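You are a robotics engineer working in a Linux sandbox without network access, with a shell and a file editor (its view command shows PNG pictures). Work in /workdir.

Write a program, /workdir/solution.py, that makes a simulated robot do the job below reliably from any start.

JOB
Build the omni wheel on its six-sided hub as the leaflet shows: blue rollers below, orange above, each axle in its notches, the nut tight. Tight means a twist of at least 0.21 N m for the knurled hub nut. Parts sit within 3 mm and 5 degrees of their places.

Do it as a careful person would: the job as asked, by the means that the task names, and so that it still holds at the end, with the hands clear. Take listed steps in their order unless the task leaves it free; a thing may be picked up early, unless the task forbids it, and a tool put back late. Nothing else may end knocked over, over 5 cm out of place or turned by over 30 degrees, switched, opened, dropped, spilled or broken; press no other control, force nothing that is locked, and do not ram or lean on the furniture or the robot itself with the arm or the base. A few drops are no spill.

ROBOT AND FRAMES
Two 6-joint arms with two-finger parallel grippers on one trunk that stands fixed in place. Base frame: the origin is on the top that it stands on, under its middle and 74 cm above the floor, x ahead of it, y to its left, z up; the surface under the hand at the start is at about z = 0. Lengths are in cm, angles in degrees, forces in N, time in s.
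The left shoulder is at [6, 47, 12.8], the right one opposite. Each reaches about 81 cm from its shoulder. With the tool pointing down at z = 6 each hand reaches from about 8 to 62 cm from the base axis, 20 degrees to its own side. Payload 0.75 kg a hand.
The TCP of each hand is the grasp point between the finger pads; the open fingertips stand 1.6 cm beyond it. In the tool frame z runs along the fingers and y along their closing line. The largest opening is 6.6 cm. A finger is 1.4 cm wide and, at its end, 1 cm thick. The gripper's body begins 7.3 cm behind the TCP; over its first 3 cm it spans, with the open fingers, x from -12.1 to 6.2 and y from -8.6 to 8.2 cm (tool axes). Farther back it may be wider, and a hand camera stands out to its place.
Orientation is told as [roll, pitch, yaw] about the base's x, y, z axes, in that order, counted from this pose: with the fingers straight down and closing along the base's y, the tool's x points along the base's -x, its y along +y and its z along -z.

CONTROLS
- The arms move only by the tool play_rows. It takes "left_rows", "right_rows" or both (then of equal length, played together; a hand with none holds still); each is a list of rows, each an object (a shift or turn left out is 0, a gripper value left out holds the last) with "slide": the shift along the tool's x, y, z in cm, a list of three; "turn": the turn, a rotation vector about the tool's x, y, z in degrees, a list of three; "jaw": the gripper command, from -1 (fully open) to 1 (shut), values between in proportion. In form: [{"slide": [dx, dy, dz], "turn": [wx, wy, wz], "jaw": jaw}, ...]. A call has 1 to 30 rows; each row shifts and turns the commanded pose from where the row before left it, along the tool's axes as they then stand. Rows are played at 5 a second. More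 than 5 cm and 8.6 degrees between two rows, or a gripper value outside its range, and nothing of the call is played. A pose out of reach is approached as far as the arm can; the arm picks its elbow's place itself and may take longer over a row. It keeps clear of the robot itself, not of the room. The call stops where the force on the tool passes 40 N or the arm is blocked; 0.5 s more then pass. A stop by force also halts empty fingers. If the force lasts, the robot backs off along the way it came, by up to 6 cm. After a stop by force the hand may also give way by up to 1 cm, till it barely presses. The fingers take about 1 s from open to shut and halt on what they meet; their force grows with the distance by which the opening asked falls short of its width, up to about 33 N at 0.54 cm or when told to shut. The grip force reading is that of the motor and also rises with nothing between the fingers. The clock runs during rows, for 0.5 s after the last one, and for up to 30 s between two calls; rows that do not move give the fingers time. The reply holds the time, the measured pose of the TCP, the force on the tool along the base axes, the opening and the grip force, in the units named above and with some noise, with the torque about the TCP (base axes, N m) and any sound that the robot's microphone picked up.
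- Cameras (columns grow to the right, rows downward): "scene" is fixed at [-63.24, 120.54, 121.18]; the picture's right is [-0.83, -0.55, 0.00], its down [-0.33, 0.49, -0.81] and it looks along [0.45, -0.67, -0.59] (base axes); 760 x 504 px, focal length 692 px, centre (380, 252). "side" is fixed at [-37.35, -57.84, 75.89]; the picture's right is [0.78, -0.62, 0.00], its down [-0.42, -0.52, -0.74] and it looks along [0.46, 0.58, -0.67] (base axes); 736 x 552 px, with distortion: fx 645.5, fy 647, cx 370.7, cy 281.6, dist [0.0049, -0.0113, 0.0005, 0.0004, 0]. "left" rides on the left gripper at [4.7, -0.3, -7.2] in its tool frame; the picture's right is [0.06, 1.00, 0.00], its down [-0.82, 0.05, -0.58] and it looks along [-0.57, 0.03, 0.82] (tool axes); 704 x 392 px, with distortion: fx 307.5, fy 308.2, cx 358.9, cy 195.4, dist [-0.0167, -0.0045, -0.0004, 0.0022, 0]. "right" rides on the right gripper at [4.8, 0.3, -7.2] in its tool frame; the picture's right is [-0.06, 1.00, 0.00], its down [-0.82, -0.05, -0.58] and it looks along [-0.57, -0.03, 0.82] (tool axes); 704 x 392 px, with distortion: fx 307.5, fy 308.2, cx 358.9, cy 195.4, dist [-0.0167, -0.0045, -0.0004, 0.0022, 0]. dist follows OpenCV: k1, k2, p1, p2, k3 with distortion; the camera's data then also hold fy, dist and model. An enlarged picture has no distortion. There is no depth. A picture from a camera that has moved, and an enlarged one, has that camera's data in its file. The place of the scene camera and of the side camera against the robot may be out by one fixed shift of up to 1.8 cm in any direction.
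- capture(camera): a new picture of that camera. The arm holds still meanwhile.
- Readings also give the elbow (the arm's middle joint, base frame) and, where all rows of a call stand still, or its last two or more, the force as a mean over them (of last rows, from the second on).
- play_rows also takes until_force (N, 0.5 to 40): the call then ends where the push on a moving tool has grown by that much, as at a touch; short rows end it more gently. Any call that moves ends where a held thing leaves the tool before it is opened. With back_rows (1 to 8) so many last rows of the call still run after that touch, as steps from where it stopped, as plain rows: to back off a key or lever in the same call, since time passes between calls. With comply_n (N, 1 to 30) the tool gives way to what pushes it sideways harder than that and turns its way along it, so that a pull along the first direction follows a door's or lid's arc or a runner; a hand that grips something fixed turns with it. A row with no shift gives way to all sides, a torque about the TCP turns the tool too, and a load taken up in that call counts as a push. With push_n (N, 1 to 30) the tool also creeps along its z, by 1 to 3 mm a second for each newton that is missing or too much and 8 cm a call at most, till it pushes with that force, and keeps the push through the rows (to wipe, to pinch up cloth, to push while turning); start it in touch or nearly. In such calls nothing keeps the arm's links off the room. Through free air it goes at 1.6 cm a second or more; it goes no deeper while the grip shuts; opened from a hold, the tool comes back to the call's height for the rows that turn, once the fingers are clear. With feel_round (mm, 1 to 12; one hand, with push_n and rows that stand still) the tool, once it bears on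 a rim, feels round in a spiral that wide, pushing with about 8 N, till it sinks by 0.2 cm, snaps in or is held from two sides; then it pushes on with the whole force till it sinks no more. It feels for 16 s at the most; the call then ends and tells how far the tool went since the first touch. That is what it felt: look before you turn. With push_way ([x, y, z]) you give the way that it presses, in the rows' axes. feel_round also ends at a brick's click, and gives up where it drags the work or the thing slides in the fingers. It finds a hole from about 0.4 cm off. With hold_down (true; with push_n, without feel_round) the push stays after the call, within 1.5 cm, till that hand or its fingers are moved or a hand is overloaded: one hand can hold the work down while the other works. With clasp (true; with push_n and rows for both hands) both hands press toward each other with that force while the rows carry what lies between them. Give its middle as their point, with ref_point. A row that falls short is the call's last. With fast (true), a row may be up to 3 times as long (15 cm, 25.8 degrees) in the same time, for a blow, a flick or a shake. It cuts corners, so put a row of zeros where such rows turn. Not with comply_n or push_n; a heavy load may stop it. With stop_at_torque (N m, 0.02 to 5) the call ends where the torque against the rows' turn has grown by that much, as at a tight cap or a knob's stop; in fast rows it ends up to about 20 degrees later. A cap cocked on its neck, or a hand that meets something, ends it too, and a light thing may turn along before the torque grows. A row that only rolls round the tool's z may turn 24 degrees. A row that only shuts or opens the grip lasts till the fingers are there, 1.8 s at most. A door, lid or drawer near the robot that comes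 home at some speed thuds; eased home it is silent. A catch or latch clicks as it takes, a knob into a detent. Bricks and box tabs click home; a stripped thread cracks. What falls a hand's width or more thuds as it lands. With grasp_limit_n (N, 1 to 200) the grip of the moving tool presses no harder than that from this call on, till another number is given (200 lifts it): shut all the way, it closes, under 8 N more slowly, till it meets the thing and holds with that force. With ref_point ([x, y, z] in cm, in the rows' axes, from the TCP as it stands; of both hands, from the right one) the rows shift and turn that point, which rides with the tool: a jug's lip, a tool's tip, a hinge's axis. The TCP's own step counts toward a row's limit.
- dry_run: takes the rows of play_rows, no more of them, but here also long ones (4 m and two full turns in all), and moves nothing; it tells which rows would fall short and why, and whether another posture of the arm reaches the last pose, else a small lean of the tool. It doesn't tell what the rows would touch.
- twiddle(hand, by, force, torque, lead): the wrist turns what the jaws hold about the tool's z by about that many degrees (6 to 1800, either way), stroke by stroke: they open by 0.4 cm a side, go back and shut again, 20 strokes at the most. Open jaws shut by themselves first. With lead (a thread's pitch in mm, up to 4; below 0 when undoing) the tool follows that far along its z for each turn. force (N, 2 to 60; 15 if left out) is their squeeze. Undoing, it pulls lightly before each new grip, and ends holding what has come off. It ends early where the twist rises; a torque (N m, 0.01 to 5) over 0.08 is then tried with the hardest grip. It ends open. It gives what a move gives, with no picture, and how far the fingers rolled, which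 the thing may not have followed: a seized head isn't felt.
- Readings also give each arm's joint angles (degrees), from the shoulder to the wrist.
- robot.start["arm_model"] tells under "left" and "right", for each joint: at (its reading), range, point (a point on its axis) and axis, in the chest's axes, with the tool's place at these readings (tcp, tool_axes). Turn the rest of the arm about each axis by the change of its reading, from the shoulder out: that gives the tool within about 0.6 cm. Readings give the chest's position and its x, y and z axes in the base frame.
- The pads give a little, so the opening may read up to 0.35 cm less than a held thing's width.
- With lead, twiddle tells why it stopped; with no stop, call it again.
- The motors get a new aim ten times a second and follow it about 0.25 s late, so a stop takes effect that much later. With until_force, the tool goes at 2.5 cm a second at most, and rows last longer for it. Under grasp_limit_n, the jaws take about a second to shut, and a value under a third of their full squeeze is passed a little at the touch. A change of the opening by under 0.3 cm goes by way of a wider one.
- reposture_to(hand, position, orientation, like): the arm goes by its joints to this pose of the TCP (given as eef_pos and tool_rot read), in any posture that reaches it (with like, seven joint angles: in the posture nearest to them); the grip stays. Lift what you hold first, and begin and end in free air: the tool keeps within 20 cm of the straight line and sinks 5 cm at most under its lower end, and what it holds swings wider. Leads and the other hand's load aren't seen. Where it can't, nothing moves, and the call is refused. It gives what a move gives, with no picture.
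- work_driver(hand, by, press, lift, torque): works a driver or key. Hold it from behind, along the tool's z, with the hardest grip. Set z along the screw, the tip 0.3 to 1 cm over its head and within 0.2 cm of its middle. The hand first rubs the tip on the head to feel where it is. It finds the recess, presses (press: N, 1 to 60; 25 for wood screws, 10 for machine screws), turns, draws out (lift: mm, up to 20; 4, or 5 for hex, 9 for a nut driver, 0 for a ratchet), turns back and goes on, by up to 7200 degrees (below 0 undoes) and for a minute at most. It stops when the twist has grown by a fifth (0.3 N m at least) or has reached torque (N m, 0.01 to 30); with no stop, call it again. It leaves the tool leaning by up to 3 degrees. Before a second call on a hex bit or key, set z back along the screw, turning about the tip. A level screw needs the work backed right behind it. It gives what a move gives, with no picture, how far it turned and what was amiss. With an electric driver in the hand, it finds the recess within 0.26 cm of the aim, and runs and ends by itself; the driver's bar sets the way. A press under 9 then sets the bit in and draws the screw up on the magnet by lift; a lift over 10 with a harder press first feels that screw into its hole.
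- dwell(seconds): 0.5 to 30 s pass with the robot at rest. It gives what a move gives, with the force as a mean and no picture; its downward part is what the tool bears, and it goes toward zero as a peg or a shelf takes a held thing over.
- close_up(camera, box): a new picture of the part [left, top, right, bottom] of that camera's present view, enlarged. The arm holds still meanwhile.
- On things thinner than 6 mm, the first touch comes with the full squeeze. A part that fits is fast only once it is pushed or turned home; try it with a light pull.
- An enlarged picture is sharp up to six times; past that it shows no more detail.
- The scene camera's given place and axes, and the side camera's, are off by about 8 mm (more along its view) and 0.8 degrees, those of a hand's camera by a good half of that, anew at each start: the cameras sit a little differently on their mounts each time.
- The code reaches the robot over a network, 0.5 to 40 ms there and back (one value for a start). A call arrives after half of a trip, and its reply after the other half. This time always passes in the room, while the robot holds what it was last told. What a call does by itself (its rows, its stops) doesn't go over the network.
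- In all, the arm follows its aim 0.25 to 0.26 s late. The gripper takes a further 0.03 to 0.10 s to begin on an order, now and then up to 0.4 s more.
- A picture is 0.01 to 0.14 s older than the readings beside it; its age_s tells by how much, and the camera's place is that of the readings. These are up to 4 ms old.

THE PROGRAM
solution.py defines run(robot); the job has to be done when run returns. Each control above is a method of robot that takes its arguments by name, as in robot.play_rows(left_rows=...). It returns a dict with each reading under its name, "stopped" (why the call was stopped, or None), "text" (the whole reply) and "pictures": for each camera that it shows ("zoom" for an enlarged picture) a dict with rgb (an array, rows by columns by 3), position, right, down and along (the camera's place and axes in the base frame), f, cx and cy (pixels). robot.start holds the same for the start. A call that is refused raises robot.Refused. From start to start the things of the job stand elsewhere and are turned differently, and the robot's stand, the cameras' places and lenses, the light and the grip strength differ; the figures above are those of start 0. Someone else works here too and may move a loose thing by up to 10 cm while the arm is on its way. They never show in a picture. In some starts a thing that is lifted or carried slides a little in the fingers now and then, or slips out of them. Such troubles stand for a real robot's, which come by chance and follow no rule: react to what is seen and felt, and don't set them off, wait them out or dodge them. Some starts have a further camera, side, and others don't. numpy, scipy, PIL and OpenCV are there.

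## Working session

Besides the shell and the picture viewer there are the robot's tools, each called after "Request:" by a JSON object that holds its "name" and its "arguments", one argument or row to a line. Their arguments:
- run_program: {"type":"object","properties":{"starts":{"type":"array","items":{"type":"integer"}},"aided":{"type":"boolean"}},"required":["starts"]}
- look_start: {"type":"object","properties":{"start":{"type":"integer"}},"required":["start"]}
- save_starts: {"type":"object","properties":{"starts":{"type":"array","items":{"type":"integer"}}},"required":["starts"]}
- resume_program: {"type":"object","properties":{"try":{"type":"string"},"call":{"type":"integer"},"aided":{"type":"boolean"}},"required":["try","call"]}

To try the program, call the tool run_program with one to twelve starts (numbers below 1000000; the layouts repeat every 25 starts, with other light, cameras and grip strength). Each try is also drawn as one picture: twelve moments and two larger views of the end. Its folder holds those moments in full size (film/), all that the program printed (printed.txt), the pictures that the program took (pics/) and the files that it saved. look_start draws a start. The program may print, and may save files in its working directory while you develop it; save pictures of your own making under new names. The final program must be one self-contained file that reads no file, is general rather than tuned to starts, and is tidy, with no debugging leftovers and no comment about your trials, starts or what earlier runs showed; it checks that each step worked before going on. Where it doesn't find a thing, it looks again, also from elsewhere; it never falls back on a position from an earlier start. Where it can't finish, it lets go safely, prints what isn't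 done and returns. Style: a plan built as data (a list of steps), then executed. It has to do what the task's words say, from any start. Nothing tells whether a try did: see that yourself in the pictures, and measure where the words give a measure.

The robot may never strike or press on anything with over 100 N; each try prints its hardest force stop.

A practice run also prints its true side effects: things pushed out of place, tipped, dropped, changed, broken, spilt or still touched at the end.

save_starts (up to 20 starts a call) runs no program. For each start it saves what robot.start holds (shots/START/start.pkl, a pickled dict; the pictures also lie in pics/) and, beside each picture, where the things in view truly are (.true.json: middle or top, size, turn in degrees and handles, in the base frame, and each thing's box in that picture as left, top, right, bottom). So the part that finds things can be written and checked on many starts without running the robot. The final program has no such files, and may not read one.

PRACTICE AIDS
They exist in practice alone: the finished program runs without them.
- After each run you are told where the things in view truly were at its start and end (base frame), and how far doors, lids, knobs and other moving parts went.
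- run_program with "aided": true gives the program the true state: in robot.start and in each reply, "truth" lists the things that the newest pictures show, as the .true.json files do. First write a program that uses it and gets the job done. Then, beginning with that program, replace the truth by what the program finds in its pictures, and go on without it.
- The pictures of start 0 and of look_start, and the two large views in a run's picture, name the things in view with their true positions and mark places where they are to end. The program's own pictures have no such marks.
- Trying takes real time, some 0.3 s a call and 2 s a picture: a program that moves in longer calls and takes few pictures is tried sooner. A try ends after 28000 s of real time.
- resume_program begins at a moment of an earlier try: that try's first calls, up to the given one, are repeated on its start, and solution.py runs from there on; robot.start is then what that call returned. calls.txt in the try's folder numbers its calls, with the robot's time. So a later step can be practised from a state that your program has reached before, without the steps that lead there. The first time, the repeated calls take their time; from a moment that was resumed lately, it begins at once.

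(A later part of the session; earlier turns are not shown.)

```bash
cd /workdir && cat src/h_job.py
```

```text
# ---------------------------------------------------------------- the steps of the job

# room that the leaning hands need between the hub and the robot's pole, and between it and the leaflet
POLE_ROOM, EASEL_ROOM = 16.2, 11.8
# how far to either side of the robot's middle both arms work well
SIDE_ROOM = 1.5
RUNNING_PUSH = 14.0
# push on the nut (N), which keeps the hub from turning on the table, and twist asked for (N m)
TIGHTENINGS = [(33, 0.32), (33, 0.32), (33, 0.32), (36, 0.3), (36, 0.27), (36, 0.25)]


class Builder(Handler):
    """Builds the wheel. checked holds the kinds of parts that have been seen to be in place."""

    def __init__(self, robot):
        super().__init__(robot)
        self.checked, self.nut_height, self.tight = set(), None, False

    def get_ready(self, hand, plate, *others):
        """Let a hand learn its errors and see what lies on its side."""
        for each in self.hands:
            if not each.aligned:
                each.align_command()
        if hand.at[0, 3] > 26:
            self.park(hand)
        for outlook in OUTLOOKS:
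            if self.try_travel(hand, [own_side(hand, *outlook)], FULL_OPENING) and self.measure_fingers(hand):
                break
        else:
            raise Trouble('the camera does not make out the fingers')
        self.survey(hand, OVER_TRAY, [Thing(kind, pose(), None) for kind in (plate, *others)])
        thing = Thing(plate, pose(), self.PART)
        self.find(hand, thing)
        self.look_round(hand, thing, (-50, 50, 0))
        hand.calibrated, self.sightings[plate] = True, [thing.at]
        self.park(hand)

    def stand_wheel(self, hand):
        """Find the hub, with whatever is on it, and see that the hands will have room all round it."""
        self.take_turn(hand)
        if self.easel is None:
            self.travel(hand, [own_side(hand, *FACING_EASEL)])
            self.measure_easel(hand, self.picture(hand))
        wheel = self.wheel or Wheel(self.WHEEL)
        self.survey(hand, OVER_MIDDLE, [wheel])
        self.wheel = wheel
        self.find(hand, wheel)
        self.look_round(hand, wheel, (-35,))
        x, y = wheel.at[:2, 3]
        farthest = max(x + self.easel_room(wheel.at[None, :3, 3]) - EASEL_ROOM, POLE_ROOM)
        has_room = POLE_ROOM - 0.3 < x < farthest + 0.3 and abs(y) < SIDE_ROOM + 1.5
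        if not has_room and self.nut_height is None:
            self.move_wheel(hand, flat(min((POLE_ROOM + farthest) / 2, POLE_ROOM + 1.3),
                                       np.clip(y, -SIDE_ROOM, SIDE_ROOM), 0, yaw_of(wheel.at)))
        elif wheel.kind in ROLLERS_OF:
            self.count_rollers(hand, ROLLERS_OF[wheel.kind])
        wheel.stands_well = True

    def move_wheel(self, hand, goal):
        """Take the wheel by its stud, lift it just off the table and stand it at another pose."""
        wheel = self.wheel
        self.grasp(hand, wheel, goal)
        target = self.aim(hand, goal)
        hand.move(raised(hand.at, 0.7), raised(target, 0.7), target, pace=1.0, last_pace=0.3, free=False)
        self.let_go(hand, 1.5, CRUISE)
        self.visit_wheel(hand)
        if wheel.kind in ROLLERS_OF:
            self.count_rollers(hand, ROLLERS_OF[wheel.kind])

    # ---- carriers and cover

    def see_on_post(self, hand, seat):
        """How far the held plate is above its seat, and how far it is turned on the post."""
        view = self.picture(hand, np.vstack([self.part.bounds(0.5), carry(self.wheel.at, STUD_TOP * UP)]))
        at = self.see_part(hand, view).at
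        return self.against_post(view, self.part.kind, at, seat[2, 3])

    def leave_plate(self, hand, seat, twist):
        """Turn the held plate square to the post and let it go."""
        for _ in range(3):
            if abs(twist) > 0.8:
                hand.roll(twist + 0.3 * np.sign(twist))
                twist = self.see_on_post(hand, seat)[1]
        self.wheel.at = nudged(self.wheel.at, self.offset(seat) * [0, 0, 0, 0, 0, 1])
        self.release(hand)

    def put_plate(self, hand, kind):
        """Slide a carrier or the cover down the post."""
        wheel, seat = self.wheel, flat(z=self.wheel.height)
        self.visit_wheel(hand)
        self.pick(hand, kind)
        turns = sorted((flat(yaw=60 * k - wheel.twist / 2) for k in range(6)),
                       key=lambda turned: unnatural(hand, self.aim(hand, wheel.at @ turned)))
        turned = turns[self.carry_over(hand, [seat @ turned for turned in turns], STUD_TOP + 1.0 - wheel.height)]
        for _ in range(4):
            entry = self.aim(hand, wheel.at @ flat(z=NECK_TOP + 0.35) @ turned)
            hand.land(entry, 1.5, 0.12, 0.25)
            hand.move(self.aim(hand, wheel.at @ raised(seat, 0.05) @ turned), last_pace=0.6, free=False)
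            height, twist = self.see_on_post(hand, seat)
            if height < 0.35:
                break
            hand.move(raised(entry, 2.0))
            self.see_both(hand)
        else:
            self.checked -= {BLUE if kind is MIDDLE else ORANGE}
            raise Trouble('the %s does not go down the post' % kind.name)
        self.leave_plate(hand, seat, twist)
        wheel.plates.append(kind)
        wheel.rebuild()
        self.let_go(hand, 0.45 if kind is STAR else 1.9, CRUISE)

    def settle_plate(self, hand, kind):
        """See that the uppermost plate is down and square to the post; turn it, or take it off, if not."""
        wheel, seat = self.wheel, flat(z=self.wheel.level)
        self.take_turn(hand)
        for limit in (1.8, 2.4, 3.0, 4.5):
            for yaw in (0, -50, 50):
                self.travel(hand, self.viewpoints(hand, wheel, wheel.at, (yaw, 0)), FULL_OPENING)
                view, at = self.see_wheel(hand)
                height, wheel.twist = self.against_post(view, kind, at @ seat, wheel.level)
                if height < 0.25:
                    break
            if height < 0.25 and abs(wheel.twist) < limit:
                return self.checked.add(kind)
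            self.part = Thing(kind, wheel.at @ seat, self.PART)
            self.adopt(self.part, [0.1, 0.1, 0.3], [1, 1, 1])
            self.grasp(hand, self.part)
            if height >= 0.25:
                wheel.plates.pop()
                wheel.rebuild()
                self.checked -= {BLUE if kind is MIDDLE else ORANGE}
                raise Trouble('the %s is not down on its seat' % kind.name)
            self.leave_plate(hand, seat, self.see_on_post(hand, seat)[1])
            self.let_go(hand, 0.45 if kind is STAR else 1.9, CRUISE)
        raise Trouble('the %s does not stay square to the post' % kind.name)

    # ---- rollers

    def count_rollers(self, hand, kind, numbers=range(6), yaws=(0, -50, 50, -90)):
        """Look at some seats from several sides (None: from where the hand is) until their rollers are seen home."""
        wheel, numbers, home = self.wheel, set(numbers), set()
        laid = wheel.rollers[kind] & numbers
        for yaw in yaws:
            if yaw is None or self.try_travel(hand, self.viewpoints(hand, wheel, wheel.at, (yaw, yaw / 2)), FULL_OPENING):
                view, at = self.see_wheel(hand)
                home |= {k for k in numbers - home if self.roller_is_home(view, kind, SEATS[kind][k], at)}
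                wheel.twist = self.against_post(view, wheel.kind, at @ flat(z=wheel.level), wheel.level)[1]
                if len(home) >= len(laid):
                    break
        wheel.rollers[kind] = wheel.rollers[kind] - numbers | home
        wheel.rebuild()
        if len(home) < len(laid):
            self.sightings.setdefault(kind, []).extend(wheel.at @ SEATS[kind][k] for k in laid - home)
            raise Trouble('a %s is not in its notches' % kind.name)

    def check_rollers(self, hand, kind):
        self.take_turn(hand)
        self.count_rollers(hand, kind)
        self.checked.add(kind)

    def leanings(self, kind, leans):
        """(seat number, lean, pose) for a roller in each free seat, rolled so that the hand leans outward."""
        return [(k, lean, SEATS[kind][k] @ pose(axes=turn([lean, 0, 0]) @ turn([0, 0, flip])))
                for k in set(range(6)) - self.wheel.rollers[kind] for flip in (0, 180) for lean in leans]

    def turn_wheel(self, hand, kind):
        """Turn the free seats toward the hand's shoulder."""
        wheel = self.wheel
        self.visit_wheel(hand)
        free = np.mean([at[:3, 3] for _, _, at in self.leanings(kind, [0])], 0)
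        shoulder = carry(inverse(wheel.at), hand.chain.points[0])
        angle = wrap(np.degrees(np.arctan2(*shoulder[1::-1]) - np.arctan2(*free[1::-1])))
        self.move_wheel(hand, wheel.at @ flat(yaw=np.clip(angle, -130, 130)))

    def put_roller(self, hand, kind):
        """Lay a roller's axle into a pair of free notches, the hand leaning outward to clear the carrier."""
        wheel = self.wheel
        self.take_turn(hand)
        targets = [wheel.at @ at @ pointing_down(0, 0, 0, 0) for _, _, at in self.leanings(kind, [14])]
        if not any(self.way_to(hand, raised(target, 3.0), leeway(target)) for target in targets):
            self.turn_wheel(hand, kind)
        self.pick(hand, kind)
        options = sorted(self.leanings(kind, (18, 13, 8)),
                         key=lambda option: unnatural(hand, self.aim(hand, wheel.at @ option[2])) - 10 * option[1])
        try:
            number, _, leaning = options[self.carry_over(hand, [option[2] for option in options], 3.0)]
        except OutOfReach:
            self.put_back(hand)
            self.turn_wheel(hand, kind)
            raise
        if not any(self.lower_roller(hand, SEATS[kind][number], leaning) for _ in range(8)):
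            raise Trouble('the %s does not go into its notches' % kind.name)
        wheel.rollers[kind].add(number)
        wheel.rebuild()
        self.let_go(hand, 0.6, hand.at[2, 3] + 6.0)
        self.count_rollers(hand, kind, [number], (None, 0, -50, 50))

    def lower_roller(self, hand, seat, leaning):
        """Bring the held roller down to just over its notches, by stages; False where it comes out askew."""
        wheel = self.wheel
        corners = carry(self.aim(hand, leaning), [[x, y, 0] for x in (-0.7, 0.7) for y in (-2.05, 2.05)])
        rise = max(0.3, wheel.height + 0.15 - corners[np.hypot(*corners[:, :2].T) < ORBIT, 2].min())
        hover = self.aim(hand, wheel.at @ raised(leaning, 1.6))
        hand.move(raised(hover, 1.2))
        hand.land(hover, 1.2, 0.08, 0.35)
        self.see_both(hand)
        off = self.offset(seat)
        if np.any(np.abs(off[[0, 1, 5]]) > [0.1, 0.14, 3.5]):
            return False
        hand.sink(off[2] - 0.95)
        off = self.offset(seat)
        if np.any(np.abs(off[:3] - [0, 0, 0.95]) > [0.17, 0.2, 0.22]):
            return False
        hand.sink(off[2] - rise)
        self.see_both(hand)
        return np.all(np.abs(self.offset(seat) - [0, 0, rise, 0, 0, 0]) < [0.16, 0.13, 0.25, 90, 5, 4])

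    # ---- the nut

    def over_stud(self, hand, height, yaw):
        """The hand pose with the wrist's roll axis on the stud."""
        place = carry(self.wheel.at, height * UP)
        return pointing_down(*place, NATURAL_YAW * hand.sign + yaw) @ pose(-hand.roll_axis)

    def free_stroke(self, hand):
        """How far the wrist can turn over the stud, half to either side of its natural yaw."""
        for stroke in (240, 200, 160, 120, 80):
            poses = [self.over_stud(hand, STUD_TOP - 0.3, yaw) for yaw in np.linspace(stroke, -stroke, 9) / 2]
            if self.way_to(hand, raised(poses[0], 3.0), poses):
                return stroke
        raise Trouble('the hand has no room over the stud')

    def start_nut(self, hand):
        """Set the nut on the stud and give it its first turn."""
        wheel, seat = self.wheel, flat(z=STUD_TOP)
        self.visit_wheel(hand)
        stroke = min(self.free_stroke(hand), 120)
        self.pick(hand, NUT)
        turned = flat(yaw=yaw_of(self.over_stud(hand, 0, stroke / 2)) - yaw_of(self.aim(hand, wheel.at)))
        self.carry_over(hand, [seat @ turned], 2.0)
        for _ in range(8):
            hover = self.aim(hand, wheel.at @ raised(seat, 0.5) @ turned)
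            hand.move(raised(hover, 1.2))
            hand.land(hover, 1.2, 0.07, 0.25)
            self.see_both(hand)
            if np.hypot(*self.offset(seat)[:2]) < 0.11:
                hand.sink(self.offset(seat)[2] + 0.5)
                self.see_both(hand)
                if self.offset(seat)[2] < -0.25:
                    break
        else:
            raise Trouble('the nut does not go on the stud')
        self.release(hand)
        self.nut_height = STUD_TOP - 0.5
        hand.press(7)
        hand.roll(stroke)
        hand.press(0)
        self.let_go(hand, 1.6, CRUISE)

    def see_nut(self, hand, yaw):
        """Look at the nut on the stud; gives how far it is above the cover."""
        hand.move(raised(hand.at, 1.0), self.over_stud(hand, self.nut_height + NUT_HEIGHT + 1.8, yaw),
                  pace=1.5, last_pace=1.5, opening=5.2)
        view, at = self.see_wheel(hand, [(NUT.shape, flat(z=self.nut_height))], turned=8)
        spread = spread_about(at[:3, :3], [0.05, 0.05, 0.2], [1, 1, 5])
        fit = max((self.fit(view, Thing(NUT, pose(), None), at @ flat(z=self.nut_height - 0.04, yaw=spin), spread, 0.15)
                   for spin in (0, 5, 10, 15)), key=lambda f: f.score)
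        if fit.score < ENOUGH:
            raise Trouble('the nut is not seen on the stud')
        self.nut_height = (inverse(at) @ fit.at)[2, 3]
        return self.nut_height - self.wheel.height

    def rub_nut(self, hand, yaw, push, angle, **options):
        """Press both fingertips on top of the nut and turn it by friction; the push holds the hub still."""
        hand.open_to(2.3)
        hand.land(self.over_stud(hand, self.nut_height + NUT_HEIGHT + 0.3, yaw), 1.2, 0.1, 0.25)
        hand.sink(0.6)
        hand.press(push)
        hand.roll(angle, **options)
        hand.press(0)

    def run_nut_down(self, hand):
        self.visit_wheel(hand)
        stroke, before = self.free_stroke(hand), np.inf
        for _ in range(8 + 3000 // stroke):
            left = self.see_nut(hand, stroke / 2)
            if left < 0.055 or before - 0.015 < left < 0.14:
                return self.checked.add(NUT)
            self.rub_nut(hand, stroke / 2, RUNNING_PUSH, np.clip((left - 0.02) / THREAD_PITCH * 360, 80, stroke))
            before = left
        raise Trouble('the nut does not run down the thread')

    def tighten_nut(self, hand):
        """Turn the nut until the wrist is stopped by the twist, and see that it is down on the cover."""
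        self.visit_wheel(hand)
        for push, torque in TIGHTENINGS:
            self.see_nut(hand, 40)
            try:
                self.rub_nut(hand, 40, push, 80, pace=2.7, stop_at_torque=torque)
            except Stopped as stop:
                self.tight = self.see_nut(hand, 0) < 0.14 and 'torque grew' in str(stop)
                hand.align_command()
                if self.tight:
                    return
        raise Trouble('the nut does not take the twist')
```

```bash
cd /workdir && cat src/g_handling.py src/i_plan.py
```

```text
# ---------------------------------------------------------------- handling

CRUISE = 10.5
NATURAL_YAW = -90.0
BACK_OUT = pose((0, 0, -1.8))
# x, y (to the hand's own side), z, yaw, pitch of the poses from which the table is searched
OUTLOOKS = [(16, 28, 20, -90, 20), (6, 25, 20, -90, 20), (17, 8, 20, -90, 20), (11, 16, 22, -90, 20),
            (23, 26, 24, -100, 20), (0, 24, 22, -100, 25), (17, 34, 22, -170, 15), (18, 14, 24, -170, 15),
            (19, -8, 22, -120, 15)]
OVER_TRAY, OVER_MIDDLE = OUTLOOKS[0], OUTLOOKS[2]
FACING_EASEL = (13, 3, 20, -10, 0)
PARKED = (20, 34, 20, -50, 0)
# lean about the axle and pitch about the closing line with which a roller may be taken
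ROLLER_TILTS = list(itertools.product((0, 8, -8, 14, -14, 20, -20), (0, 9, -9, 15, -15, 21, -21)))


def own_side(hand, x, y, z, yaw, pitch):
    return pointing_down(x, y * hand.sign, z, yaw * hand.sign, pitch)


def unnatural(hand, at):
    """How far a hand pose's yaw is from the one that suits that arm best."""
    return abs(wrap(yaw_of(at) - 180 - NATURAL_YAW * hand.sign))


def apart(a, b):
    """The level distance between two poses."""
    return np.linalg.norm((a - b)[:2, 3])


def leeway(target):
    """Poses round a target that the hand must be able to reach as well."""
    aside = [pose((dx, dy, -0.2)) @ target for dx, dy in ((0.4, 0), (0, 0.4), (-0.4, 0), (0, -0.4))]
    return aside + [target @ BACK_OUT]


class Handler(Sight):
    """Moves the hands, and finds, takes and carries parts."""

    def __init__(self, robot):
        super().__init__(robot)
        self.sightings, self.part, self.taken_at = {}, None, None

    # ---- getting about

    def way_to(self, hand, target, then=()):
        """Waypoints over everything on the table to a pose from which others can be reached, or None."""
        if min(self.easel_room(carry(at, GRIPPER_CORNERS)) for at in (target, *then)) < 0.6:
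            return None
        here = hand.at
        near_wheel = self.wheel and min(apart(at, self.wheel.at) for at in (here, target)) < 10
        hop = apart(here, target) < 5 and min(here[2, 3], target[2, 3]) > (8 if near_wheel else 5)
        lift, drop = ([hand.above(at, CRUISE)] if at[2, 3] < CRUISE - 1 else [] for at in (here, target))
        before, after = (pose([18, 17 * hand.sign, CRUISE + 3], at[:3, :3]) for at in (here, target))
        ways = [[]] * int(hop) + [lift + via + drop for via in ([], [before], [after], [before, after])]
        return next((way + [target] for way in ways if hand.can_reach(way + [target, *then])), None)

    def try_travel(self, hand, targets, opening=None):
        """Go to the first of the targets that can be reached, if any can."""
        way = next(filter(None, (self.way_to(hand, target) for target in targets)), None)
        if way:
            hand.move(*way, last_pace=2.5, opening=opening)
        return bool(way)

    def travel(self, hand, targets, opening=None):
        if not self.try_travel(hand, targets, opening):
            raise OutOfReach('no way leads there')

    def park(self, hand):
        if not hand.aligned:
            hand.align_command()
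        x, y = hand.at[:2, 3]
        if x > 26:
            back = pose((24 - x, -np.clip(y * hand.sign - 34, 0, 12) * hand.sign, 1))
            hand.move(back @ hand.at, last_pace=3.0)
        if apart(hand.at, own_side(hand, *PARKED)) > 3:
            self.travel(hand, [own_side(hand, *PARKED)])

    def take_turn(self, hand):
        """Get the other hand out of the way and this one ready."""
        self.park(next(other for other in self.hands if other is not hand))
        if not hand.aligned:
            hand.align_command()

    # ---- finding

    def survey(self, hand, outlook, things):
        """Look from high up and note where things like these may lie."""
        if not self.try_travel(hand, [own_side(hand, *outlook)], FULL_OPENING):
            return
        view = self.picture(hand)
        middle = hand.at[:3, 3] + 4 * hand.camera[:3, 2] * [1, 1, 0]
        for thing in things:
            leads = self.leads(hand, view, thing, middle, 20)
            if leads and not thing.kind.small:
                fit = self.recognise(hand, view, thing, leads)
                place = hand.camera @ fit.at
                nearest = min(leads, key=lambda at: apart(at, place))
                leads = [flat(*nearest[:3, 3], yaw_of(place))] if fit.score > ENOUGH else []
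            known = self.sightings.get(thing.kind, [])
            self.sightings[thing.kind] = leads + [at for at in known if all(apart(at, lead) > 2.5 for lead in leads)]

    def viewpoints(self, hand, thing, at, yaws=(0, -35, 35, -70)):
        """Poses from which a thing at a pose is seen well."""
        top = at[2, 3] + (STUD_TOP if thing is self.wheel else thing.kind.top) + thing.kind.radius / 3
        back = pose((0.5 if thing.kind.small else 3.0, 0, 0))
        for rise, yaw, pitch in itertools.product((3.5, 8), yaws, (0, 14, -14)):
            yield pointing_down(*at[:2, 3], top + rise, (NATURAL_YAW + yaw) * hand.sign, pitch) @ back

    def inspect(self, hand, thing, at):
        """Look closely for a thing near a pose, and take it into the filter if it is there."""
        if not self.try_travel(hand, self.viewpoints(hand, thing, at), FULL_OPENING):
            return False
        thing.at, thing.holder = at, None
        view = self.picture(hand, thing.bounds(2.0))
        others = [self.in_camera(hand, self.wheel)] if self.wheel and thing is not self.wheel else []
        leads = sorted(self.leads(hand, view, thing, at[:3, 3], 2.5), key=lambda lead: apart(lead, at))
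        fit = self.recognise(hand, view, thing, leads[:3], others)
        if fit.score < ENOUGH:
            return False
        found = thing.kind.nearest_like(hand.camera @ fit.at, at)
        rests = (0.0,) if thing is self.wheel else (thing.kind.rest, thing.kind.rest - TRAY_FLOOR)
        rest = min(rests, key=lambda height: abs(height - found[2, 3]))
        if thing.kind.small or tilt_of(found) > 7 or abs(found[2, 3] - rest) > 2:
            thing.at = found
            self.adopt(thing, [1, 1, 0.3], [3, 3, 8])
        else:
            thing.at = flat(*found[:2, 3], rest if hand.calibrated else rests[0], yaw_of(found))
            self.adopt(thing, [2, 2, 0.1], [0.2, 0.2, 8])
        expected = self.expect(hand, thing)
        guess = thing.kind.nearest_like(fit.at, expected[0])
        self.correct(expected, self.fit(view, thing, guess, expected[2], 0.15, expected[0], others))
        return True

    def find(self, hand, thing):
        """Bring a hand over a thing: first where it was last seen, then after looking round."""
        for outlook in [None] + OUTLOOKS:
            if outlook:
                self.survey(hand, outlook, [thing])
            leads = self.sightings.get(thing.kind, [])
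            leads.sort(key=lambda at: apart(at, self.wheel.at if self.wheel else flat(16, 0)))
            while leads:
                if self.inspect(hand, thing, leads.pop(0)):
                    return
        raise Trouble('the %s is nowhere to be seen' % thing.kind.name)

    def look_round(self, hand, thing, yaws):
        """See a thing from several sides, which tells the arm's errors."""
        for yaw in yaws:
            if self.try_travel(hand, [next(self.viewpoints(hand, thing, thing.at, [yaw]))]):
                if not self.track(hand, self.picture(hand, thing.bounds(1.5)), thing, search=2.5):
                    raise Trouble('the %s was lost from sight' % thing.kind.name)

    def lose_wheel(self):
        self.wheel.stands_well = False
        raise Trouble('the wheel is no longer where it was')

    def visit_wheel(self, hand):
        """Bring a hand over the wheel and see that it is still there."""
        self.take_turn(hand)
        if not self.inspect(hand, self.wheel, self.wheel.at):
            self.lose_wheel()

    def see_wheel(self, hand, screens=(), turned=1.5):
        """Measure the wheel from where the hand is; gives the picture and the wheel's pose in it.

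        screens are (shape, pose) pairs in the wheel's frame that may hide some of it."""
        wheel = self.wheel
        self.loosen(wheel, [0.15, 0.15, 0.02], [0.2, 0.2, turned])
        view = self.picture(hand, np.vstack([wheel.bounds(0.8), carry(wheel.at, 1.1 * STUD_TOP * UP)]))
        at = self.in_camera(hand, wheel)[1]
        fit = self.track(hand, view, wheel, [(shape, at @ place) for shape, place in screens], search=2.0)
        if not fit:
            self.lose_wheel()
        return view, fit.at

    # ---- gripping

    def grips(self, hand, thing, goal):
        """Ways to hold a thing on its way to a goal, best first: (hand pose in its frame, opening before, width)."""
        kind, found = thing.kind, []
        if thing is self.wheel:
            for yaw in range(0, 360, 20):
                at = pointing_down(0, 0, NECK_TOP + 0.3, yaw) @ pose(-hand.roll_axis)
                found.append((max(unnatural(hand, end @ at) for end in (thing.at, goal)), at, 2.6, 2 * STUD_RADIUS))
        elif kind.rolls:
            level = inverse(thing.at) @ kind.nearest_like(thing.at, flat(yaw=yaw_of(thing.at)))
            for (lean, pitch), flip, opening in itertools.product(ROLLER_TILTS, (0, 180), (3.3, 2.8)):
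                at = level @ pose(axes=turn([0, 0, flip]) @ FINGERS_DOWN @ turn([0, pitch, 0]) @ turn([lean, 0, 0]))
                cost = abs(lean) + 3 * abs(pitch) + unnatural(hand, thing.at @ at) / 2.5
                if opening > 3 or apart(thing.at, self.wheel.at) < 8:
                    found.append((cost - 30 * opening, at @ pose((0, 0, 0.36)), opening, 2 * ROLLER_RADIUS))
        elif kind is NUT:
            for yaw, pitch in itertools.product(range(0, 360, 20), (0, 12, -12)):
                at = pointing_down(0, 0, 0.45, yaw, pitch) @ pose(-hand.roll_axis)
                found.append((unnatural(hand, thing.at @ at) + 20 * abs(pitch), at, 4.6, 2 * NUT_RADIUS))
        else:
            opening = 4.1 if kind is STAR and apart(thing.at, self.wheel.at) < 1 else 5.5
            for yaw, pitch in itertools.product(range(0, 360, 60), (0, 10, -10)):
                at = pointing_down(0, 0, max(kind.top - 0.95, 0.3), yaw + 90 + POCKET_YAW[kind], pitch)
                found.append((unnatural(hand, thing.at @ at) + 8 * abs(pitch), at, opening, 3.6))
        return [grip[1:] for grip in sorted(found, key=lambda grip: grip[0])]

    def meets_wheel(self, at, opening):
        """Whether a finger at a hand pose would meet the post, a plate or a fitted roller."""
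        rises = np.arange(-0.1, 6, 0.5)
        fingers = np.vstack([np.c_[0 * rises + x, side * (opening / 2 + inset + slope * rises), -rises]
                             for x in (-0.7, 0, 0.7) for side in (-1, 1)
                             for inset, slope in ((0, 0.09), (0.5, 0.15), (1.0, 0), (0.15, 0.44))])
        points = carry(inverse(self.wheel.at) @ at, fingers)
        post = np.interp(points[:, 2], [POST_TOP, NECK_TOP, STUD_TOP], [1.05, 0.6, 0.6], right=0)
        return np.any(np.hypot(*points[:, :2].T) < post) or np.any(self.wheel.shape.holds(points))

    def grasp(self, hand, thing, goal=None):
        """Close the fingers on a thing that the hand is over, so that it can be taken straight to a goal."""
        name, on_wheel = thing.kind.name, apart(thing.at, self.wheel.at) < 6
        clear = thing.kind.top + 1.2 if thing.kind.rolls else 2.0
        for grip, opening, width in self.grips(hand, thing, goal):
            target = thing.at @ grip
            if thing.kind.small and self.meets_wheel(target, opening):
                continue
            over = raised(target, max(clear + 1.5, STUD_TOP + 1.5 - target[2, 3] if on_wheel else 0))
            way = self.way_to(hand, over, leeway(target) + ([] if goal is None else leeway(goal @ grip)))
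            if way:
                break
        else:
            raise OutOfReach('the %s cannot be reached' % name)
        hand.move(*way, raised(target, clear), last_pace=1.0, opening=opening)
        others = [self.in_camera(hand, self.wheel)] if thing.kind is not self.wheel.kind else []
        if not self.track(hand, self.picture(hand, thing.bounds(0.4)), thing, others):
            raise Trouble('the %s is no longer where it was' % name)
        if not hand.land(thing.at @ grip, 1.5, 0.2, 0.14, 6):
            raise Trouble('the fingers do not get round the %s' % name)
        before = hand.at
        hand.open_to(0.0)
        if not -0.55 < hand.opening - width < 0.7:
            raise Trouble('the fingers closed to %.1f cm on the %s' % (hand.opening, name))
        if not on_wheel or thing is self.wheel:
            self.taken_at = before
        hand.load, hand.width = thing, hand.opening
        thing.at, thing.holder = inverse(before) @ thing.at, hand
        thing.at[1, 3] = 0
        self.adopt(thing, [0.12, 0.12, 0.12], [3, 3, 3])

    def pick(self, hand, kind):
        self.part = Thing(kind, pose(), self.PART)
        self.find(hand, self.part)
        self.grasp(hand, self.part)
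        hand.move(raised(hand.at, 2.5), last_pace=1.2)
        self.check_hold(hand)
        return self.part

    def check_hold(self, hand):
        if hand.has_lost_load:
            raise Trouble('the %s has slipped out of the fingers' % hand.load.kind.name)

    def release(self, hand):
        """Count what the hand holds as lying where it is."""
        thing, hand.load = hand.load, None
        thing.at, thing.holder = thing.place, None
        self.adopt(thing, [0.15, 0.15, 0.2], [3, 3, 3])

    def let_go(self, hand, slack, height):
        """Open by some slack, back out along the fingers, rise to a height and open fully."""
        if hand.load:
            self.release(hand)
        hand.open_to(hand.opening + slack)
        back = hand.at @ BACK_OUT
        if not hand.is_easy(back):
            back = hand.above(hand.at, back[2, 3])
        hand.move(back, hand.above(back, max(height, back[2, 3])), pace=1.0, last_pace=2.5)
        hand.open_to(FULL_OPENING)

    def put_back(self, hand):
        """Lay what the hand holds where it was taken from."""
        thing = hand.load
        self.travel(hand, [raised(self.taken_at, 2.0)])
        hand.move(raised(self.taken_at, 0.1), last_pace=0.5, free=False)
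        self.let_go(hand, 1.0, CRUISE)
        self.sightings.setdefault(thing.kind, []).append(thing.kind.nearest_like(thing.at, flat(yaw=yaw_of(thing.at))))

    def empty_hands(self):
        """Get both hands empty and up in free air."""
        for hand in self.hands:
            if hand.load and hand.has_lost_load:
                self.release(hand)
            if hand.load:
                hand.move(hand.above(hand.at, max(CRUISE, hand.at[2, 3])), last_pace=1.0)
                self.put_back(hand)
            elif hand.at[2, 3] < CRUISE - 1:
                self.let_go(hand, 0.45, CRUISE)

    # ---- carrying to the wheel

    def aim(self, hand, seat):
        """The hand pose that puts what it holds at a pose."""
        held = hand.load.at
        if hand.load.kind.rolls:
            held = hand.load.kind.nearest_like(held, pose(axes=np.c_[held[:3, 0], held[:3, 1], -UP]))
        return seat @ inverse(held)

    def carry_over(self, hand, options, rise):
        """Bring the held part over the first of some poses on the wheel that can be reached; gives its index."""
        for index, option in enumerate(options):
            target = self.aim(hand, self.wheel.at @ option)
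            way = self.way_to(hand, raised(target, rise), leeway(target))
            if way:
                hand.move(*way, last_pace=1.5)
                self.see_both(hand)
                return index
        raise OutOfReach('the %s cannot be brought to its place' % self.part.kind.name)

    def see_part(self, hand, view, others=()):
        """Measure how the held part sits in the fingers."""
        self.check_hold(hand)
        for shift, spin in ((0.06, 1.5), (0.4, 10)):
            self.loosen(self.part, [shift] * 3, [spin] * 3)
            fit = self.track(hand, view, self.part, others)
            if fit:
                return fit
        raise Trouble('the %s does not sit in the fingers as it did' % self.part.kind.name)

    def see_both(self, hand):
        """Measure the held part and the wheel under it."""
        part, wheel = self.part, self.wheel
        view = self.picture(hand, np.vstack([part.bounds(0.3), wheel.bounds(0.3)]))
        self.see_part(hand, view, [self.in_camera(hand, wheel)])
        self.loosen(wheel, [0.05, 0.05, 0.02], [0.2, 0.2, 0.7])
        if not self.track(hand, view, wheel, [self.in_camera(hand, part)], search=2.0):
            self.lose_wheel()

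    def offset(self, seat):
        """How the part lies against a seat on the wheel, in the seat's axes."""
        at = inverse(self.wheel.at @ seat) @ self.part.place
        return gap(self.part.kind.nearest_like(at, pose()), pose())


# ---------------------------------------------------------------- the plan

Step = collections.namedtuple('Step', 'name hands action arguments is_done')
TRIES_PER_STEP = 8


def make_plan(job):
    """The steps in the leaflet's order. Each lists the hands that try it in turn, and tells when it is done."""
    left, right = job.hands
    lefts, rights = (left, left, left, right), (right, right, right, left)

    def plate_steps(hands, kind):
        return [Step('put on the ' + kind.name, hands, job.put_plate, [kind],
                     lambda: job.wheel and kind in job.wheel.plates),
                Step('settle the ' + kind.name, hands, job.settle_plate, [kind], lambda: kind in job.checked)]

    def roller_steps(hands, kind):
        return [Step('lay in %s %d' % (kind.name, count), hands, job.put_roller, [kind],
                     lambda count=count: job.wheel and len(job.wheel.rollers[kind]) >= count)
                for count in range(1, 7)] + [
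                Step('check the %ss' % kind.name, hands, job.check_rollers, [kind], lambda: kind in job.checked)]

    return [
        Step('ready the left hand', [left], job.get_ready, [LOWER, BLUE, NUT], lambda: left.calibrated),
        Step('ready the right hand', [right], job.get_ready, [MIDDLE, STAR, ORANGE], lambda: right.calibrated),
        Step('stand the hub clear', (left, right), job.stand_wheel, [], lambda: job.wheel and job.wheel.stands_well),
        *plate_steps(lefts, LOWER),
        *roller_steps(lefts, BLUE),
        *plate_steps(rights, MIDDLE),
        *roller_steps(rights, ORANGE),
        *plate_steps(rights, STAR),
        Step('start the nut', lefts, job.start_nut, [], lambda: job.nut_height is not None),
        Step('run the nut down', lefts, job.run_nut_down, [], lambda: NUT in job.checked),
        Step('tighten the nut', lefts, job.tighten_nut, [], lambda: job.tight),
    ]


def attempt(robot, name, action, *arguments):
    """Run an action; if it goes wrong, say so and give False."""
    try:
        action(*arguments)
    except (Trouble, robot.Refused, np.linalg.LinAlgError) as trouble:
        print('%s: %s' % (name, trouble))
        return False
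    return True


def execute(robot, job, plan):
    """Always take the first step that is not done, until none is left or one has failed too often."""
    failures = collections.Counter()
    while True:
        step = next((step for step in plan if not step.is_done()), None)
        if step is None or failures[step.name] == TRIES_PER_STEP:
            return
        hand = step.hands[failures[step.name] % len(step.hands)]
        if not attempt(robot, step.name, step.action, hand, *step.arguments):
            failures[step.name] += 1
            if not any(attempt(robot, 'empty the hands', job.empty_hands) for _ in range(3)):
                return


def run(robot):
    job = Builder(robot)
    plan = make_plan(job)
    execute(robot, job, plan)
    for hand in job.hands:
        attempt(robot, 'park the %s hand' % hand.side, job.park, hand)
    missing = [step.name for step in plan if not step.is_done()]
    print('Not done: %s.' % '; '.join(missing) if missing else 'The wheel is built and its nut is tight.')
```

```bash
cd /workdir && cat src/e_world.py src/f_sight.py
```

```text
# ---------------------------------------------------------------- what is where

TRAY_FLOOR = 0.44
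SHAPES = build_shapes()


class Kind:
    """A sort of part. Its frame lies in its underside, or in a roller's middle with x along the axle."""

    def __init__(self, name, shape, colour, radius, top, period, rest):
        self.name, self.shape, self.colour = name, SHAPES[shape], colour
        self.radius, self.top, self.period, self.rest = radius, top, period, rest
        self.small, self.rolls = radius < 2, shape == 'roller'
        if not self.small:
            rows = self.shape.edges(50 * UP)
            self.outline = rows[(np.abs(rows[:, 2] - top) < 0.05) & (np.hypot(*rows[:, :2].T) > 1.2)]

    def nearest_like(self, at, other):
        """Of the poses in which the part looks the same, the one nearest to another."""
        if self.rolls:
            axle = at[:3, 0] * np.sign(at[:3, 0] @ other[:3, 0])
            across = unit(np.cross(other[:3, 2], axle))
            return pose(at[:3, 3], np.c_[axle, across, np.cross(axle, across)])
        yaw = yaw_of(inverse(at) @ other)
        return at @ flat(yaw=yaw - wrap(yaw, self.period))


HUB = Kind('hub', 'hub', 'grey', 2.9, FLANGE_TOP, 60, 0.0)
LOWER = Kind('lower carrier', 'lower carrier', 'black', 5.0, CARRIER, 60, TRAY_FLOOR)
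MIDDLE = Kind('middle carrier', 'middle carrier', 'white', 5.0, CARRIER + COVER, 60, TRAY_FLOOR)
STAR = Kind('star cover', 'star cover', 'green', 5.0, COVER, 60, TRAY_FLOOR)
BLUE = Kind('blue roller', 'roller', 'blue', 1.85, ROLLER_RADIUS, 180, TRAY_FLOOR + ROLLER_RADIUS)
ORANGE = Kind('orange roller', 'roller', 'orange', 1.85, ROLLER_RADIUS, 180, TRAY_FLOOR + ROLLER_RADIUS)
NUT = Kind('hub nut', 'nut', 'red', 1.62, NUT_HEIGHT, 20, TRAY_FLOOR)
ROLLERS_OF = {LOWER: BLUE, MIDDLE: ORANGE}
POCKET_YAW = {LOWER: 0, MIDDLE: 30, STAR: 30}
# the rollers' poses in the wheel's frame, with y toward the hub
SEATS = {kind: [flat(yaw=POCKET_YAW[carrier] + 60 * k) @ flat(ORBIT, 0, top - NOTCH_DEPTH + AXLE_RADIUS, 90)
                for k in range(6)]
         for kind, carrier, top in ((BLUE, LOWER, FLANGE_TOP + LOWER.top),
                                    (ORANGE, MIDDLE, FLANGE_TOP + LOWER.top + MIDDLE.top))}


class Thing:
    """A part at its pose in the base frame or, while a hand holds it, in that hand's frame."""

    def __init__(self, kind, at, slot):
        self.kind, self.shape, self.at, self.slot = kind, kind.shape, at, slot
        self.holder, self.level = None, 0.0

    @property
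    def place(self):
        return self.at if self.holder is None else self.holder.at @ self.at

    def bounds(self, margin=0.0):
        """Base-frame points round the thing."""
        kind, angle = self.kind, np.radians(np.arange(0, 360, 30))
        ring = (kind.radius + margin) * np.c_[np.cos(angle), np.sin(angle), 0 * angle]
        heights = (0, STUD_TOP if kind is HUB else kind.top)
        return carry(self.place, np.vstack([ring + heights[0] * UP, ring * (0.3 if kind is HUB else 1) + heights[1] * UP]))


class Wheel(Thing):
    """The hub with what has been put on it. It has the kind and the yaw of its uppermost plate."""

    def __init__(self, slot):
        super().__init__(HUB, pose(), slot)
        self.plates, self.rollers = [], {BLUE: set(), ORANGE: set()}
        self.twist, self.stands_well = 0.0, False
        self.rebuild()

    def rebuild(self):
        stack = [HUB] + self.plates
        self.kind, self.height = stack[-1], sum(kind.top for kind in stack)
        self.level = self.height - self.kind.top
        self.bare = self.shape = HUB.shape
        if self.plates:
            self.bare = Group([(SHAPES['stud'], pose()), (self.kind.shape, flat(z=self.level))])
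            kind = ROLLERS_OF.get(self.kind, ORANGE)
            self.shape = Group([(self.bare, pose())] + [(Screen(kind.shape), SEATS[kind][k]) for k in self.rollers[kind]])

    def bounds(self, margin=0.0):
        return super().bounds(margin) + self.level * UP


def has_colour(tone, colour, usual):
    """Which pixels have a colour; usual is the brightness of the surroundings."""
    r, g, b = np.moveaxis(tone, -1, 0)
    blueness, redness = (b - r) / (b + r + 30), (r - g) / (r + g + 30)
    plain = (np.abs(blueness) < 0.25) & (np.abs(redness) < 0.15)
    return {'blue': blueness > 0.33,
            'orange': (blueness < -0.45) & (redness > 0.12) & (g - b > 0.2 * (r - b)),
            'red': (redness > 0.33) & (g - b < 0.2 * (r - b)),
            'green': (redness < -0.2) & (g > b),
            'black': plain & (g < 0.55 * usual),
            'white': plain & (g > 0.8 * usual),
            'grey': plain}[colour]


class Belief:
    """A Kalman filter over both arms' errors and the poses of the wheel and of the part in work."""
    WHEEL, PART, SIZE = slice(34, 40), slice(40, 46), 46

    def __init__(self, robot):
        self.hands = [Hand(robot, 'left', slice(0, 17)), Hand(robot, 'right', slice(17, 34))]
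        self.things = {}
        self.covariance = np.diag(np.square(np.r_[Hand.ERROR_SPREADS, Hand.ERROR_SPREADS, np.ones(12)]))

    def adopt(self, thing, shifts, turns):
        """Start afresh with a thing, within spreads along and about its own axes."""
        self.things[thing.slot.start] = thing
        self.covariance[thing.slot] = self.covariance[:, thing.slot] = 0
        self.loosen(thing, shifts, turns)

    def loosen(self, thing, shifts, turns):
        self.covariance[thing.slot, thing.slot] += spread_about(thing.at[:3, :3], shifts, turns)

    def allow_for_travel(self, hand):
        travel = np.abs(hand.joints - hand.joints_at_look)
        joints = np.arange(6) + hand.slot.start
        self.covariance[joints, joints] += np.array([1, 1, 1, 2, 2, 4]) * 2e-4 * np.minimum(travel, 50)
        hand.joints_at_look = hand.joints

    def seen(self, hand, thing, change):
        errors = hand.errors + change[hand.slot]
        at = thing.at if thing.slot is None else nudged(thing.at, change[thing.slot])
        if thing.holder is None:
            at = inverse(hand.true_pose(hand.joints, errors)) @ at
        return inverse(hand.true_mount(errors)) @ at

    def expect(self, hand, thing):
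        """A thing's pose in the hand's camera, its rates to the state, and its covariance."""
        at, rates = self.seen(hand, thing, np.zeros(self.SIZE)), np.zeros((6, self.SIZE))
        for k in np.r_[hand.slot, thing.slot or hand.slot.start]:
            rates[:, k] = gap(self.seen(hand, thing, 1e-3 * np.eye(self.SIZE)[k]), at) / 1e-3
        noise = (0.025, 0.12) if thing.holder is None else (0.01, 0.1)
        return at, rates, rates @ self.covariance @ rates.T + np.diag(np.repeat(np.square(noise), 3))

    def correct(self, expected, fit):
        at, rates, spread = expected
        gain = self.covariance @ rates.T @ np.linalg.inv(spread)
        change = gain @ gap(fit.at, at)
        self.covariance -= gain @ (spread - np.linalg.inv(np.linalg.inv(spread) + fit.information)) @ gain.T
        self.covariance = (self.covariance + self.covariance.T) / 2
        for hand in self.hands:
            hand.errors += change[hand.slot]
        for thing in self.things.values():
            thing.at = nudged(thing.at, change[thing.slot])


# ---------------------------------------------------------------- looking

REACHABLE = np.array([[-9.0, 36.0], [-46.0, 46.0]])
EASEL_LEAN = 0.4
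SURE, ENOUGH = 0.74, 0.5
GRIPPER_CORNERS = np.array([[x, side * y, z] for side in (-1, 1) for x, y, z in [
    (-2.6, 8.7, -9.0), (2.6, 8.7, -9.0), (-12.2, 3.0, -9.0), (6.3, 1.3, -8.4), (0, 4.3, 0)]])


class Sight(Belief):
    """Finds the parts with the hands' cameras and keeps the filter up to date."""

    def __init__(self, robot):
        super().__init__(robot)
        self.robot, self.wheel, self.easel = robot, None, None

    def picture(self, hand, points=None, fingers=False):
        """A new picture, enlarged to just hold some base-frame points."""
        lens = self.robot.start['pictures'][hand.side]
        size = np.array(lens['rgb'].shape[1::-1])
        low, high = np.zeros(2), size
        if points is not None:
            seen = carry(inverse(hand.camera), points)
            pixels = lens['f'] * seen[:, :2] / np.maximum(seen[:, 2:], 2) + [lens['cx'], lens['cy']]
            low = np.clip(pixels.min(0), 0, size * 0.75)
            high = np.clip(pixels.max(0), low + size * 0.25, size)
        box = np.r_[low, high].astype(int).tolist()
        if not hand.just_read:
            hand.read(self.robot.dwell(seconds=0.5))
        view, hand.just_read = View(self.robot.close_up(camera=hand.side, box=box)['pictures']['zoom']), False
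        self.allow_for_travel(hand)
        if fingers:
            return view
        return view.without([carry(inverse(hand.true_mount(hand.errors)), body) for body in finger_bodies(hand.opening)])

    def measure_fingers(self, hand):
        """Learn how the camera sits against the fingers."""
        fingers = Thing(HUB, pose(), None)
        fingers.holder = hand
        view = self.picture(hand, carry(hand.at, [[1.6, -5.3, 0], [1.6, 5.3, 0], [-2, 0, -2]]), fingers=True)
        at, _, spread = expected = self.expect(hand, fingers)
        for steps in sorted(itertools.product(range(-2, 3), repeat=3), key=np.linalg.norm):
            guess = nudged(at, np.r_[np.multiply(steps, [0.5, 0.5, 1.0]), 0, 0, 0])
            fit = fit_shape(view, finger_edges(hand.opening), guess, np.linalg.inv(spread), 0.3, anchor=at)
            if fit.score > 0.93:
                self.correct(expected, fit)
                return True
        return False

    def colour_share(self, view, thing, at, others):
        """How much of a thing's upper face has its colour, where it would lie at a pose in the camera's frame."""
        kind, angle = thing.kind, np.radians(np.arange(0, 360, 60))
        if kind.rolls:
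            points = np.array([[x, y, 0.55] for x in (-0.6, 0, 0.6) for y in (-0.35, 0.35)])
        else:
            angle += np.radians(POCKET_YAW.get(kind, 0) + 30)
            height = kind.top + thing.level
            points = np.vstack([np.c_[r * np.cos(angle), r * np.sin(angle), 0 * angle + height]
                                for r in kind.radius * np.array([0.5, 0.65, 0.8, 0.92])])
        pixels = view.pixels(carry(at, points))
        pixels = pixels[view.shows(pixels) & unhidden(points, at, others)]
        if len(pixels) < 3 or (others and thing is self.wheel):
            return 1.0
        usual = np.median(view.tone[..., 1][view.free])
        return has_colour(view.sample(pixels[None]), kind.colour, usual).mean()

    def fit(self, view, thing, guess, spread, reach, anchor=None, others=()):
        """Fit a thing's shape; the score drops where the colour is wrong."""
        fit = fit_shape(view.tinted() if thing.kind.small else view, thing.shape, guess, np.linalg.inv(spread),
                        reach, others, anchor)
        if fit.count:
            fit.score *= min(1.0, 0.4 + 1.5 * self.colour_share(view, thing, fit.at, others))
        return fit

    def blobs(self, hand, view, kind):
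        """Places of small parts, by their colour."""
        mask = (has_colour(view.tone, kind.colour, 0) & view.free).astype(np.uint8)
        mask = cv2.morphologyEx(mask, cv2.MORPH_CLOSE, np.ones((3, 3)))
        for outline in cv2.findContours(mask, cv2.RETR_EXTERNAL, cv2.CHAIN_APPROX_SIMPLE)[0]:
            cv2.drawContours(mask, [outline], 0, 1, -1)
        depth, camera, found = cv2.distanceTransform(mask, cv2.DIST_L2, 5), hand.camera, []
        grid = np.dstack(np.indices(mask.shape)[::-1])
        while depth.max() > 4 and len(found) < 20:
            peak, size = np.array(np.unravel_index(depth.argmax(), depth.shape)[::-1]), depth.max()
            near = np.linalg.norm(grid - peak, axis=2) < 1.8 * size
            ray = camera[:3, :3] @ view.rays(grid[near & (mask > 0)].mean(0))
            depth[near] = 0
            middle = 0 if kind.rolls else kind.top / 2
            for rest in [kind.rest] + ([self.wheel.height + 0.1] if self.wheel else []):
                distance = (rest + middle - camera[2, 3]) / min(ray[2], -0.2)
                place = camera[:3, 3] + distance * ray - middle * UP
                on_wheel = self.wheel and np.hypot(*(place - self.wheel.at[:3, 3])[:2]) < 5.5
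                fitting = 0.5 < size * distance / view.f / (ROLLER_RADIUS if kind.rolls else kind.radius) < 1.5
                if fitting and (rest == kind.rest or on_wheel):
                    found.append(pose(place, turn([0, 0, -90 * hand.sign])))
        return found

    def leads(self, hand, view, thing, middle, reach):
        """Poses within reach of a point at which a picture suggests that a thing lies."""
        kind = thing.kind
        if kind.small:
            found = [at for at in self.blobs(hand, view, kind) if not self.is_fitted(hand, kind, at)]
        else:
            rest = 0.0 if isinstance(thing, Wheel) else kind.rest
            matches = match_outline(view, hand.camera, kind.outline, rest + kind.top + thing.level, middle, reach,
                                    [0] if kind is HUB else np.arange(0, 60, 3))
            found = [flat(x, y, rest, yaw) for score, x, y, yaw in matches if score > 0.6 * matches[0][0]]
        return [at for at in found if np.hypot(*(at[:2, 3] - middle[:2])) < 1.5 * reach
                and np.all((at[:2, 3] > REACHABLE[:, 0]) & (at[:2, 3] < REACHABLE[:, 1]))
                and self.easel_room(at[None, :3, 3] * [1, 1, 0]) > 0.5]

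    def is_fitted(self, hand, kind, at):
        """Whether the line of sight to a place passes through such a part that is on the wheel already."""
        eye = hand.camera[:3, 3]
        fitted = self.wheel.rollers.get(kind, ()) if self.wheel else ()
        places = [carry(self.wheel.at, SEATS[kind][k][:3, 3]) for k in fitted]
        return any(np.linalg.norm(np.cross(place - eye, unit(at[:3, 3] - eye))) < 1.7 for place in places)

    def recognise(self, hand, view, thing, leads, others=()):
        """The best fit that grows from any of the leads, in the camera's frame."""
        kind, best = thing.kind, Fit(pose(), 0.0, 0, None)
        yaws = {180: [0, 18, -18, 36, -36, 54, -54, 72, -72, 90], 20: [0, 7, -7]}.get(kind.period, [0])
        for lead in leads:
            for yaw in ([0, 20, -20] if kind is HUB else yaws):
                guess = inverse(hand.camera) @ lead @ flat(yaw=yaw)
                fit = self.fit(view, thing, guess, spread_about(guess[:3, :3], [1, 1, 1], [3, 3, 10]), 0.4, None, others)
                best = max(best, fit, key=lambda f: f.score)
                if best.score > SURE and kind is not HUB:
                    return best
        return best

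    def track(self, hand, view, thing, others=(), search=0.0):
        """Update the filter from a picture of a thing; with search (cm) it may have moved that far."""
        at, _, spread = expected = self.expect(hand, thing)
        deviations = np.sqrt(np.diag(spread))
        reach = 2.5 * (deviations[:3].max() + np.radians(deviations[3:].max()) * thing.kind.radius)
        fit = self.fit(view, thing, at, spread, np.clip(reach, 0.12, 0.45), at, others)
        if search and (fit.score < SURE or reach > 0.45):
            leads = self.leads(hand, view, thing, thing.place[:3, 3], search)
            found = self.recognise(hand, view, thing, leads, others)
            if found.score > max(fit.score + 0.03, ENOUGH):
                guess = thing.kind.nearest_like(found.at, at)
                miss = gap(guess, at)
                if miss @ np.linalg.solve(spread + np.diag(np.repeat([0.05, 1.0], 3) ** 2), miss) > 30:
                    thing.at = nudged(thing.at, np.kron(np.eye(2), hand.camera[:3, :3]) @ miss * [1, 1, 0, 0, 0, 1])
                    self.loosen(thing, [1, 1, 0.2], [0.3, 0.3, 8])
                    at, _, spread = expected = self.expect(hand, thing)
                fit = self.fit(view, thing, guess, spread, 0.15, at, others)
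        if fit.score < ENOUGH:
            return None
        self.correct(expected, fit)
        return fit

    def against_post(self, view, kind, at, level):
        """How far a plate at a pose in the camera's frame lies above its level, and is turned on the post.

        The cover hides the post's flats; the rollers under it keep it square."""
        guess = at @ flat(z=-level)
        prior = np.linalg.inv(spread_about(guess[:3, :3], [0.03, 0.03, 0.4], [0.4, 0.4, 5]))
        fit = max((fit_shape(view, SHAPES['post'], guess @ flat(z=-drop), prior, 0.15, [(kind.shape, at)], guess)
                   for drop in (0, 0.25, 0.5)), key=lambda f: f.score)
        off = inverse(fit.at) @ guess
        return off[2, 3] if fit.score > 0.35 else np.inf, yaw_of(off) if kind is not STAR else 0.0

    def roller_is_home(self, view, kind, seat, wheel_at):
        """Whether a picture shows both ends of a roller's axle down in the notches of a seat."""
        guess = wheel_at @ seat
        spread = spread_about(guess[:3, :3], [0.12, 0.12, 0.15], [1, 3, 3])
        fit = self.fit(view, Thing(kind, pose(), None), guess, spread, 0.25, others=[(self.wheel.bare, wheel_at)])
        ends = carry(inverse(guess) @ fit.at, [[-1.55, 0, 0], [1.55, 0, 0]])
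        return fit.score > 0.6 and np.all(np.abs(ends[:, 1:]) < [0.2, 0.25])

    def in_camera(self, hand, thing):
        return thing.shape, inverse(hand.camera) @ thing.place

    def measure_easel(self, hand, view):
        """Find the leaflet's lower edge: the line ahead at which the table's wood ends."""
        across, ahead = np.meshgrid(np.arange(-11, 11, 0.25), np.arange(18, 44, 0.2))
        warmth = (view.tone[..., 0] - view.tone[..., 2]) / (view.tone[..., 0] + view.tone[..., 2] + 30)
        best = 0.03
        for yaw in range(-25, 26, 2):
            points = np.dstack([ahead - across * np.tan(np.radians(yaw)), across, 0 * ahead])
            pixels = view.pixels(carry(inverse(hand.camera), points))
            shown = view.shows(pixels.reshape(-1, 2)).reshape(ahead.shape)
            values = view.sample(pixels, warmth)
            drops = (np.clip(values[:-3] - values[3:], -0.15, 0.15) * (shown[:-3] & shown[3:])).mean(1)
            if drops.max() > best:
                best, self.easel = drops.max(), flat(ahead[drops.argmax() + 1, 0], 0, 0, yaw)
        return self.easel is not None

    def easel_room(self, points):
        """How far the nearest of some points stays in front of the leaflet."""
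        if self.easel is None:
            return 99.0
        x, y, z = carry(inverse(self.easel), points).T
        return np.min(np.where(np.abs(y) < 33, EASEL_LEAN * z - x, 99.0))
```

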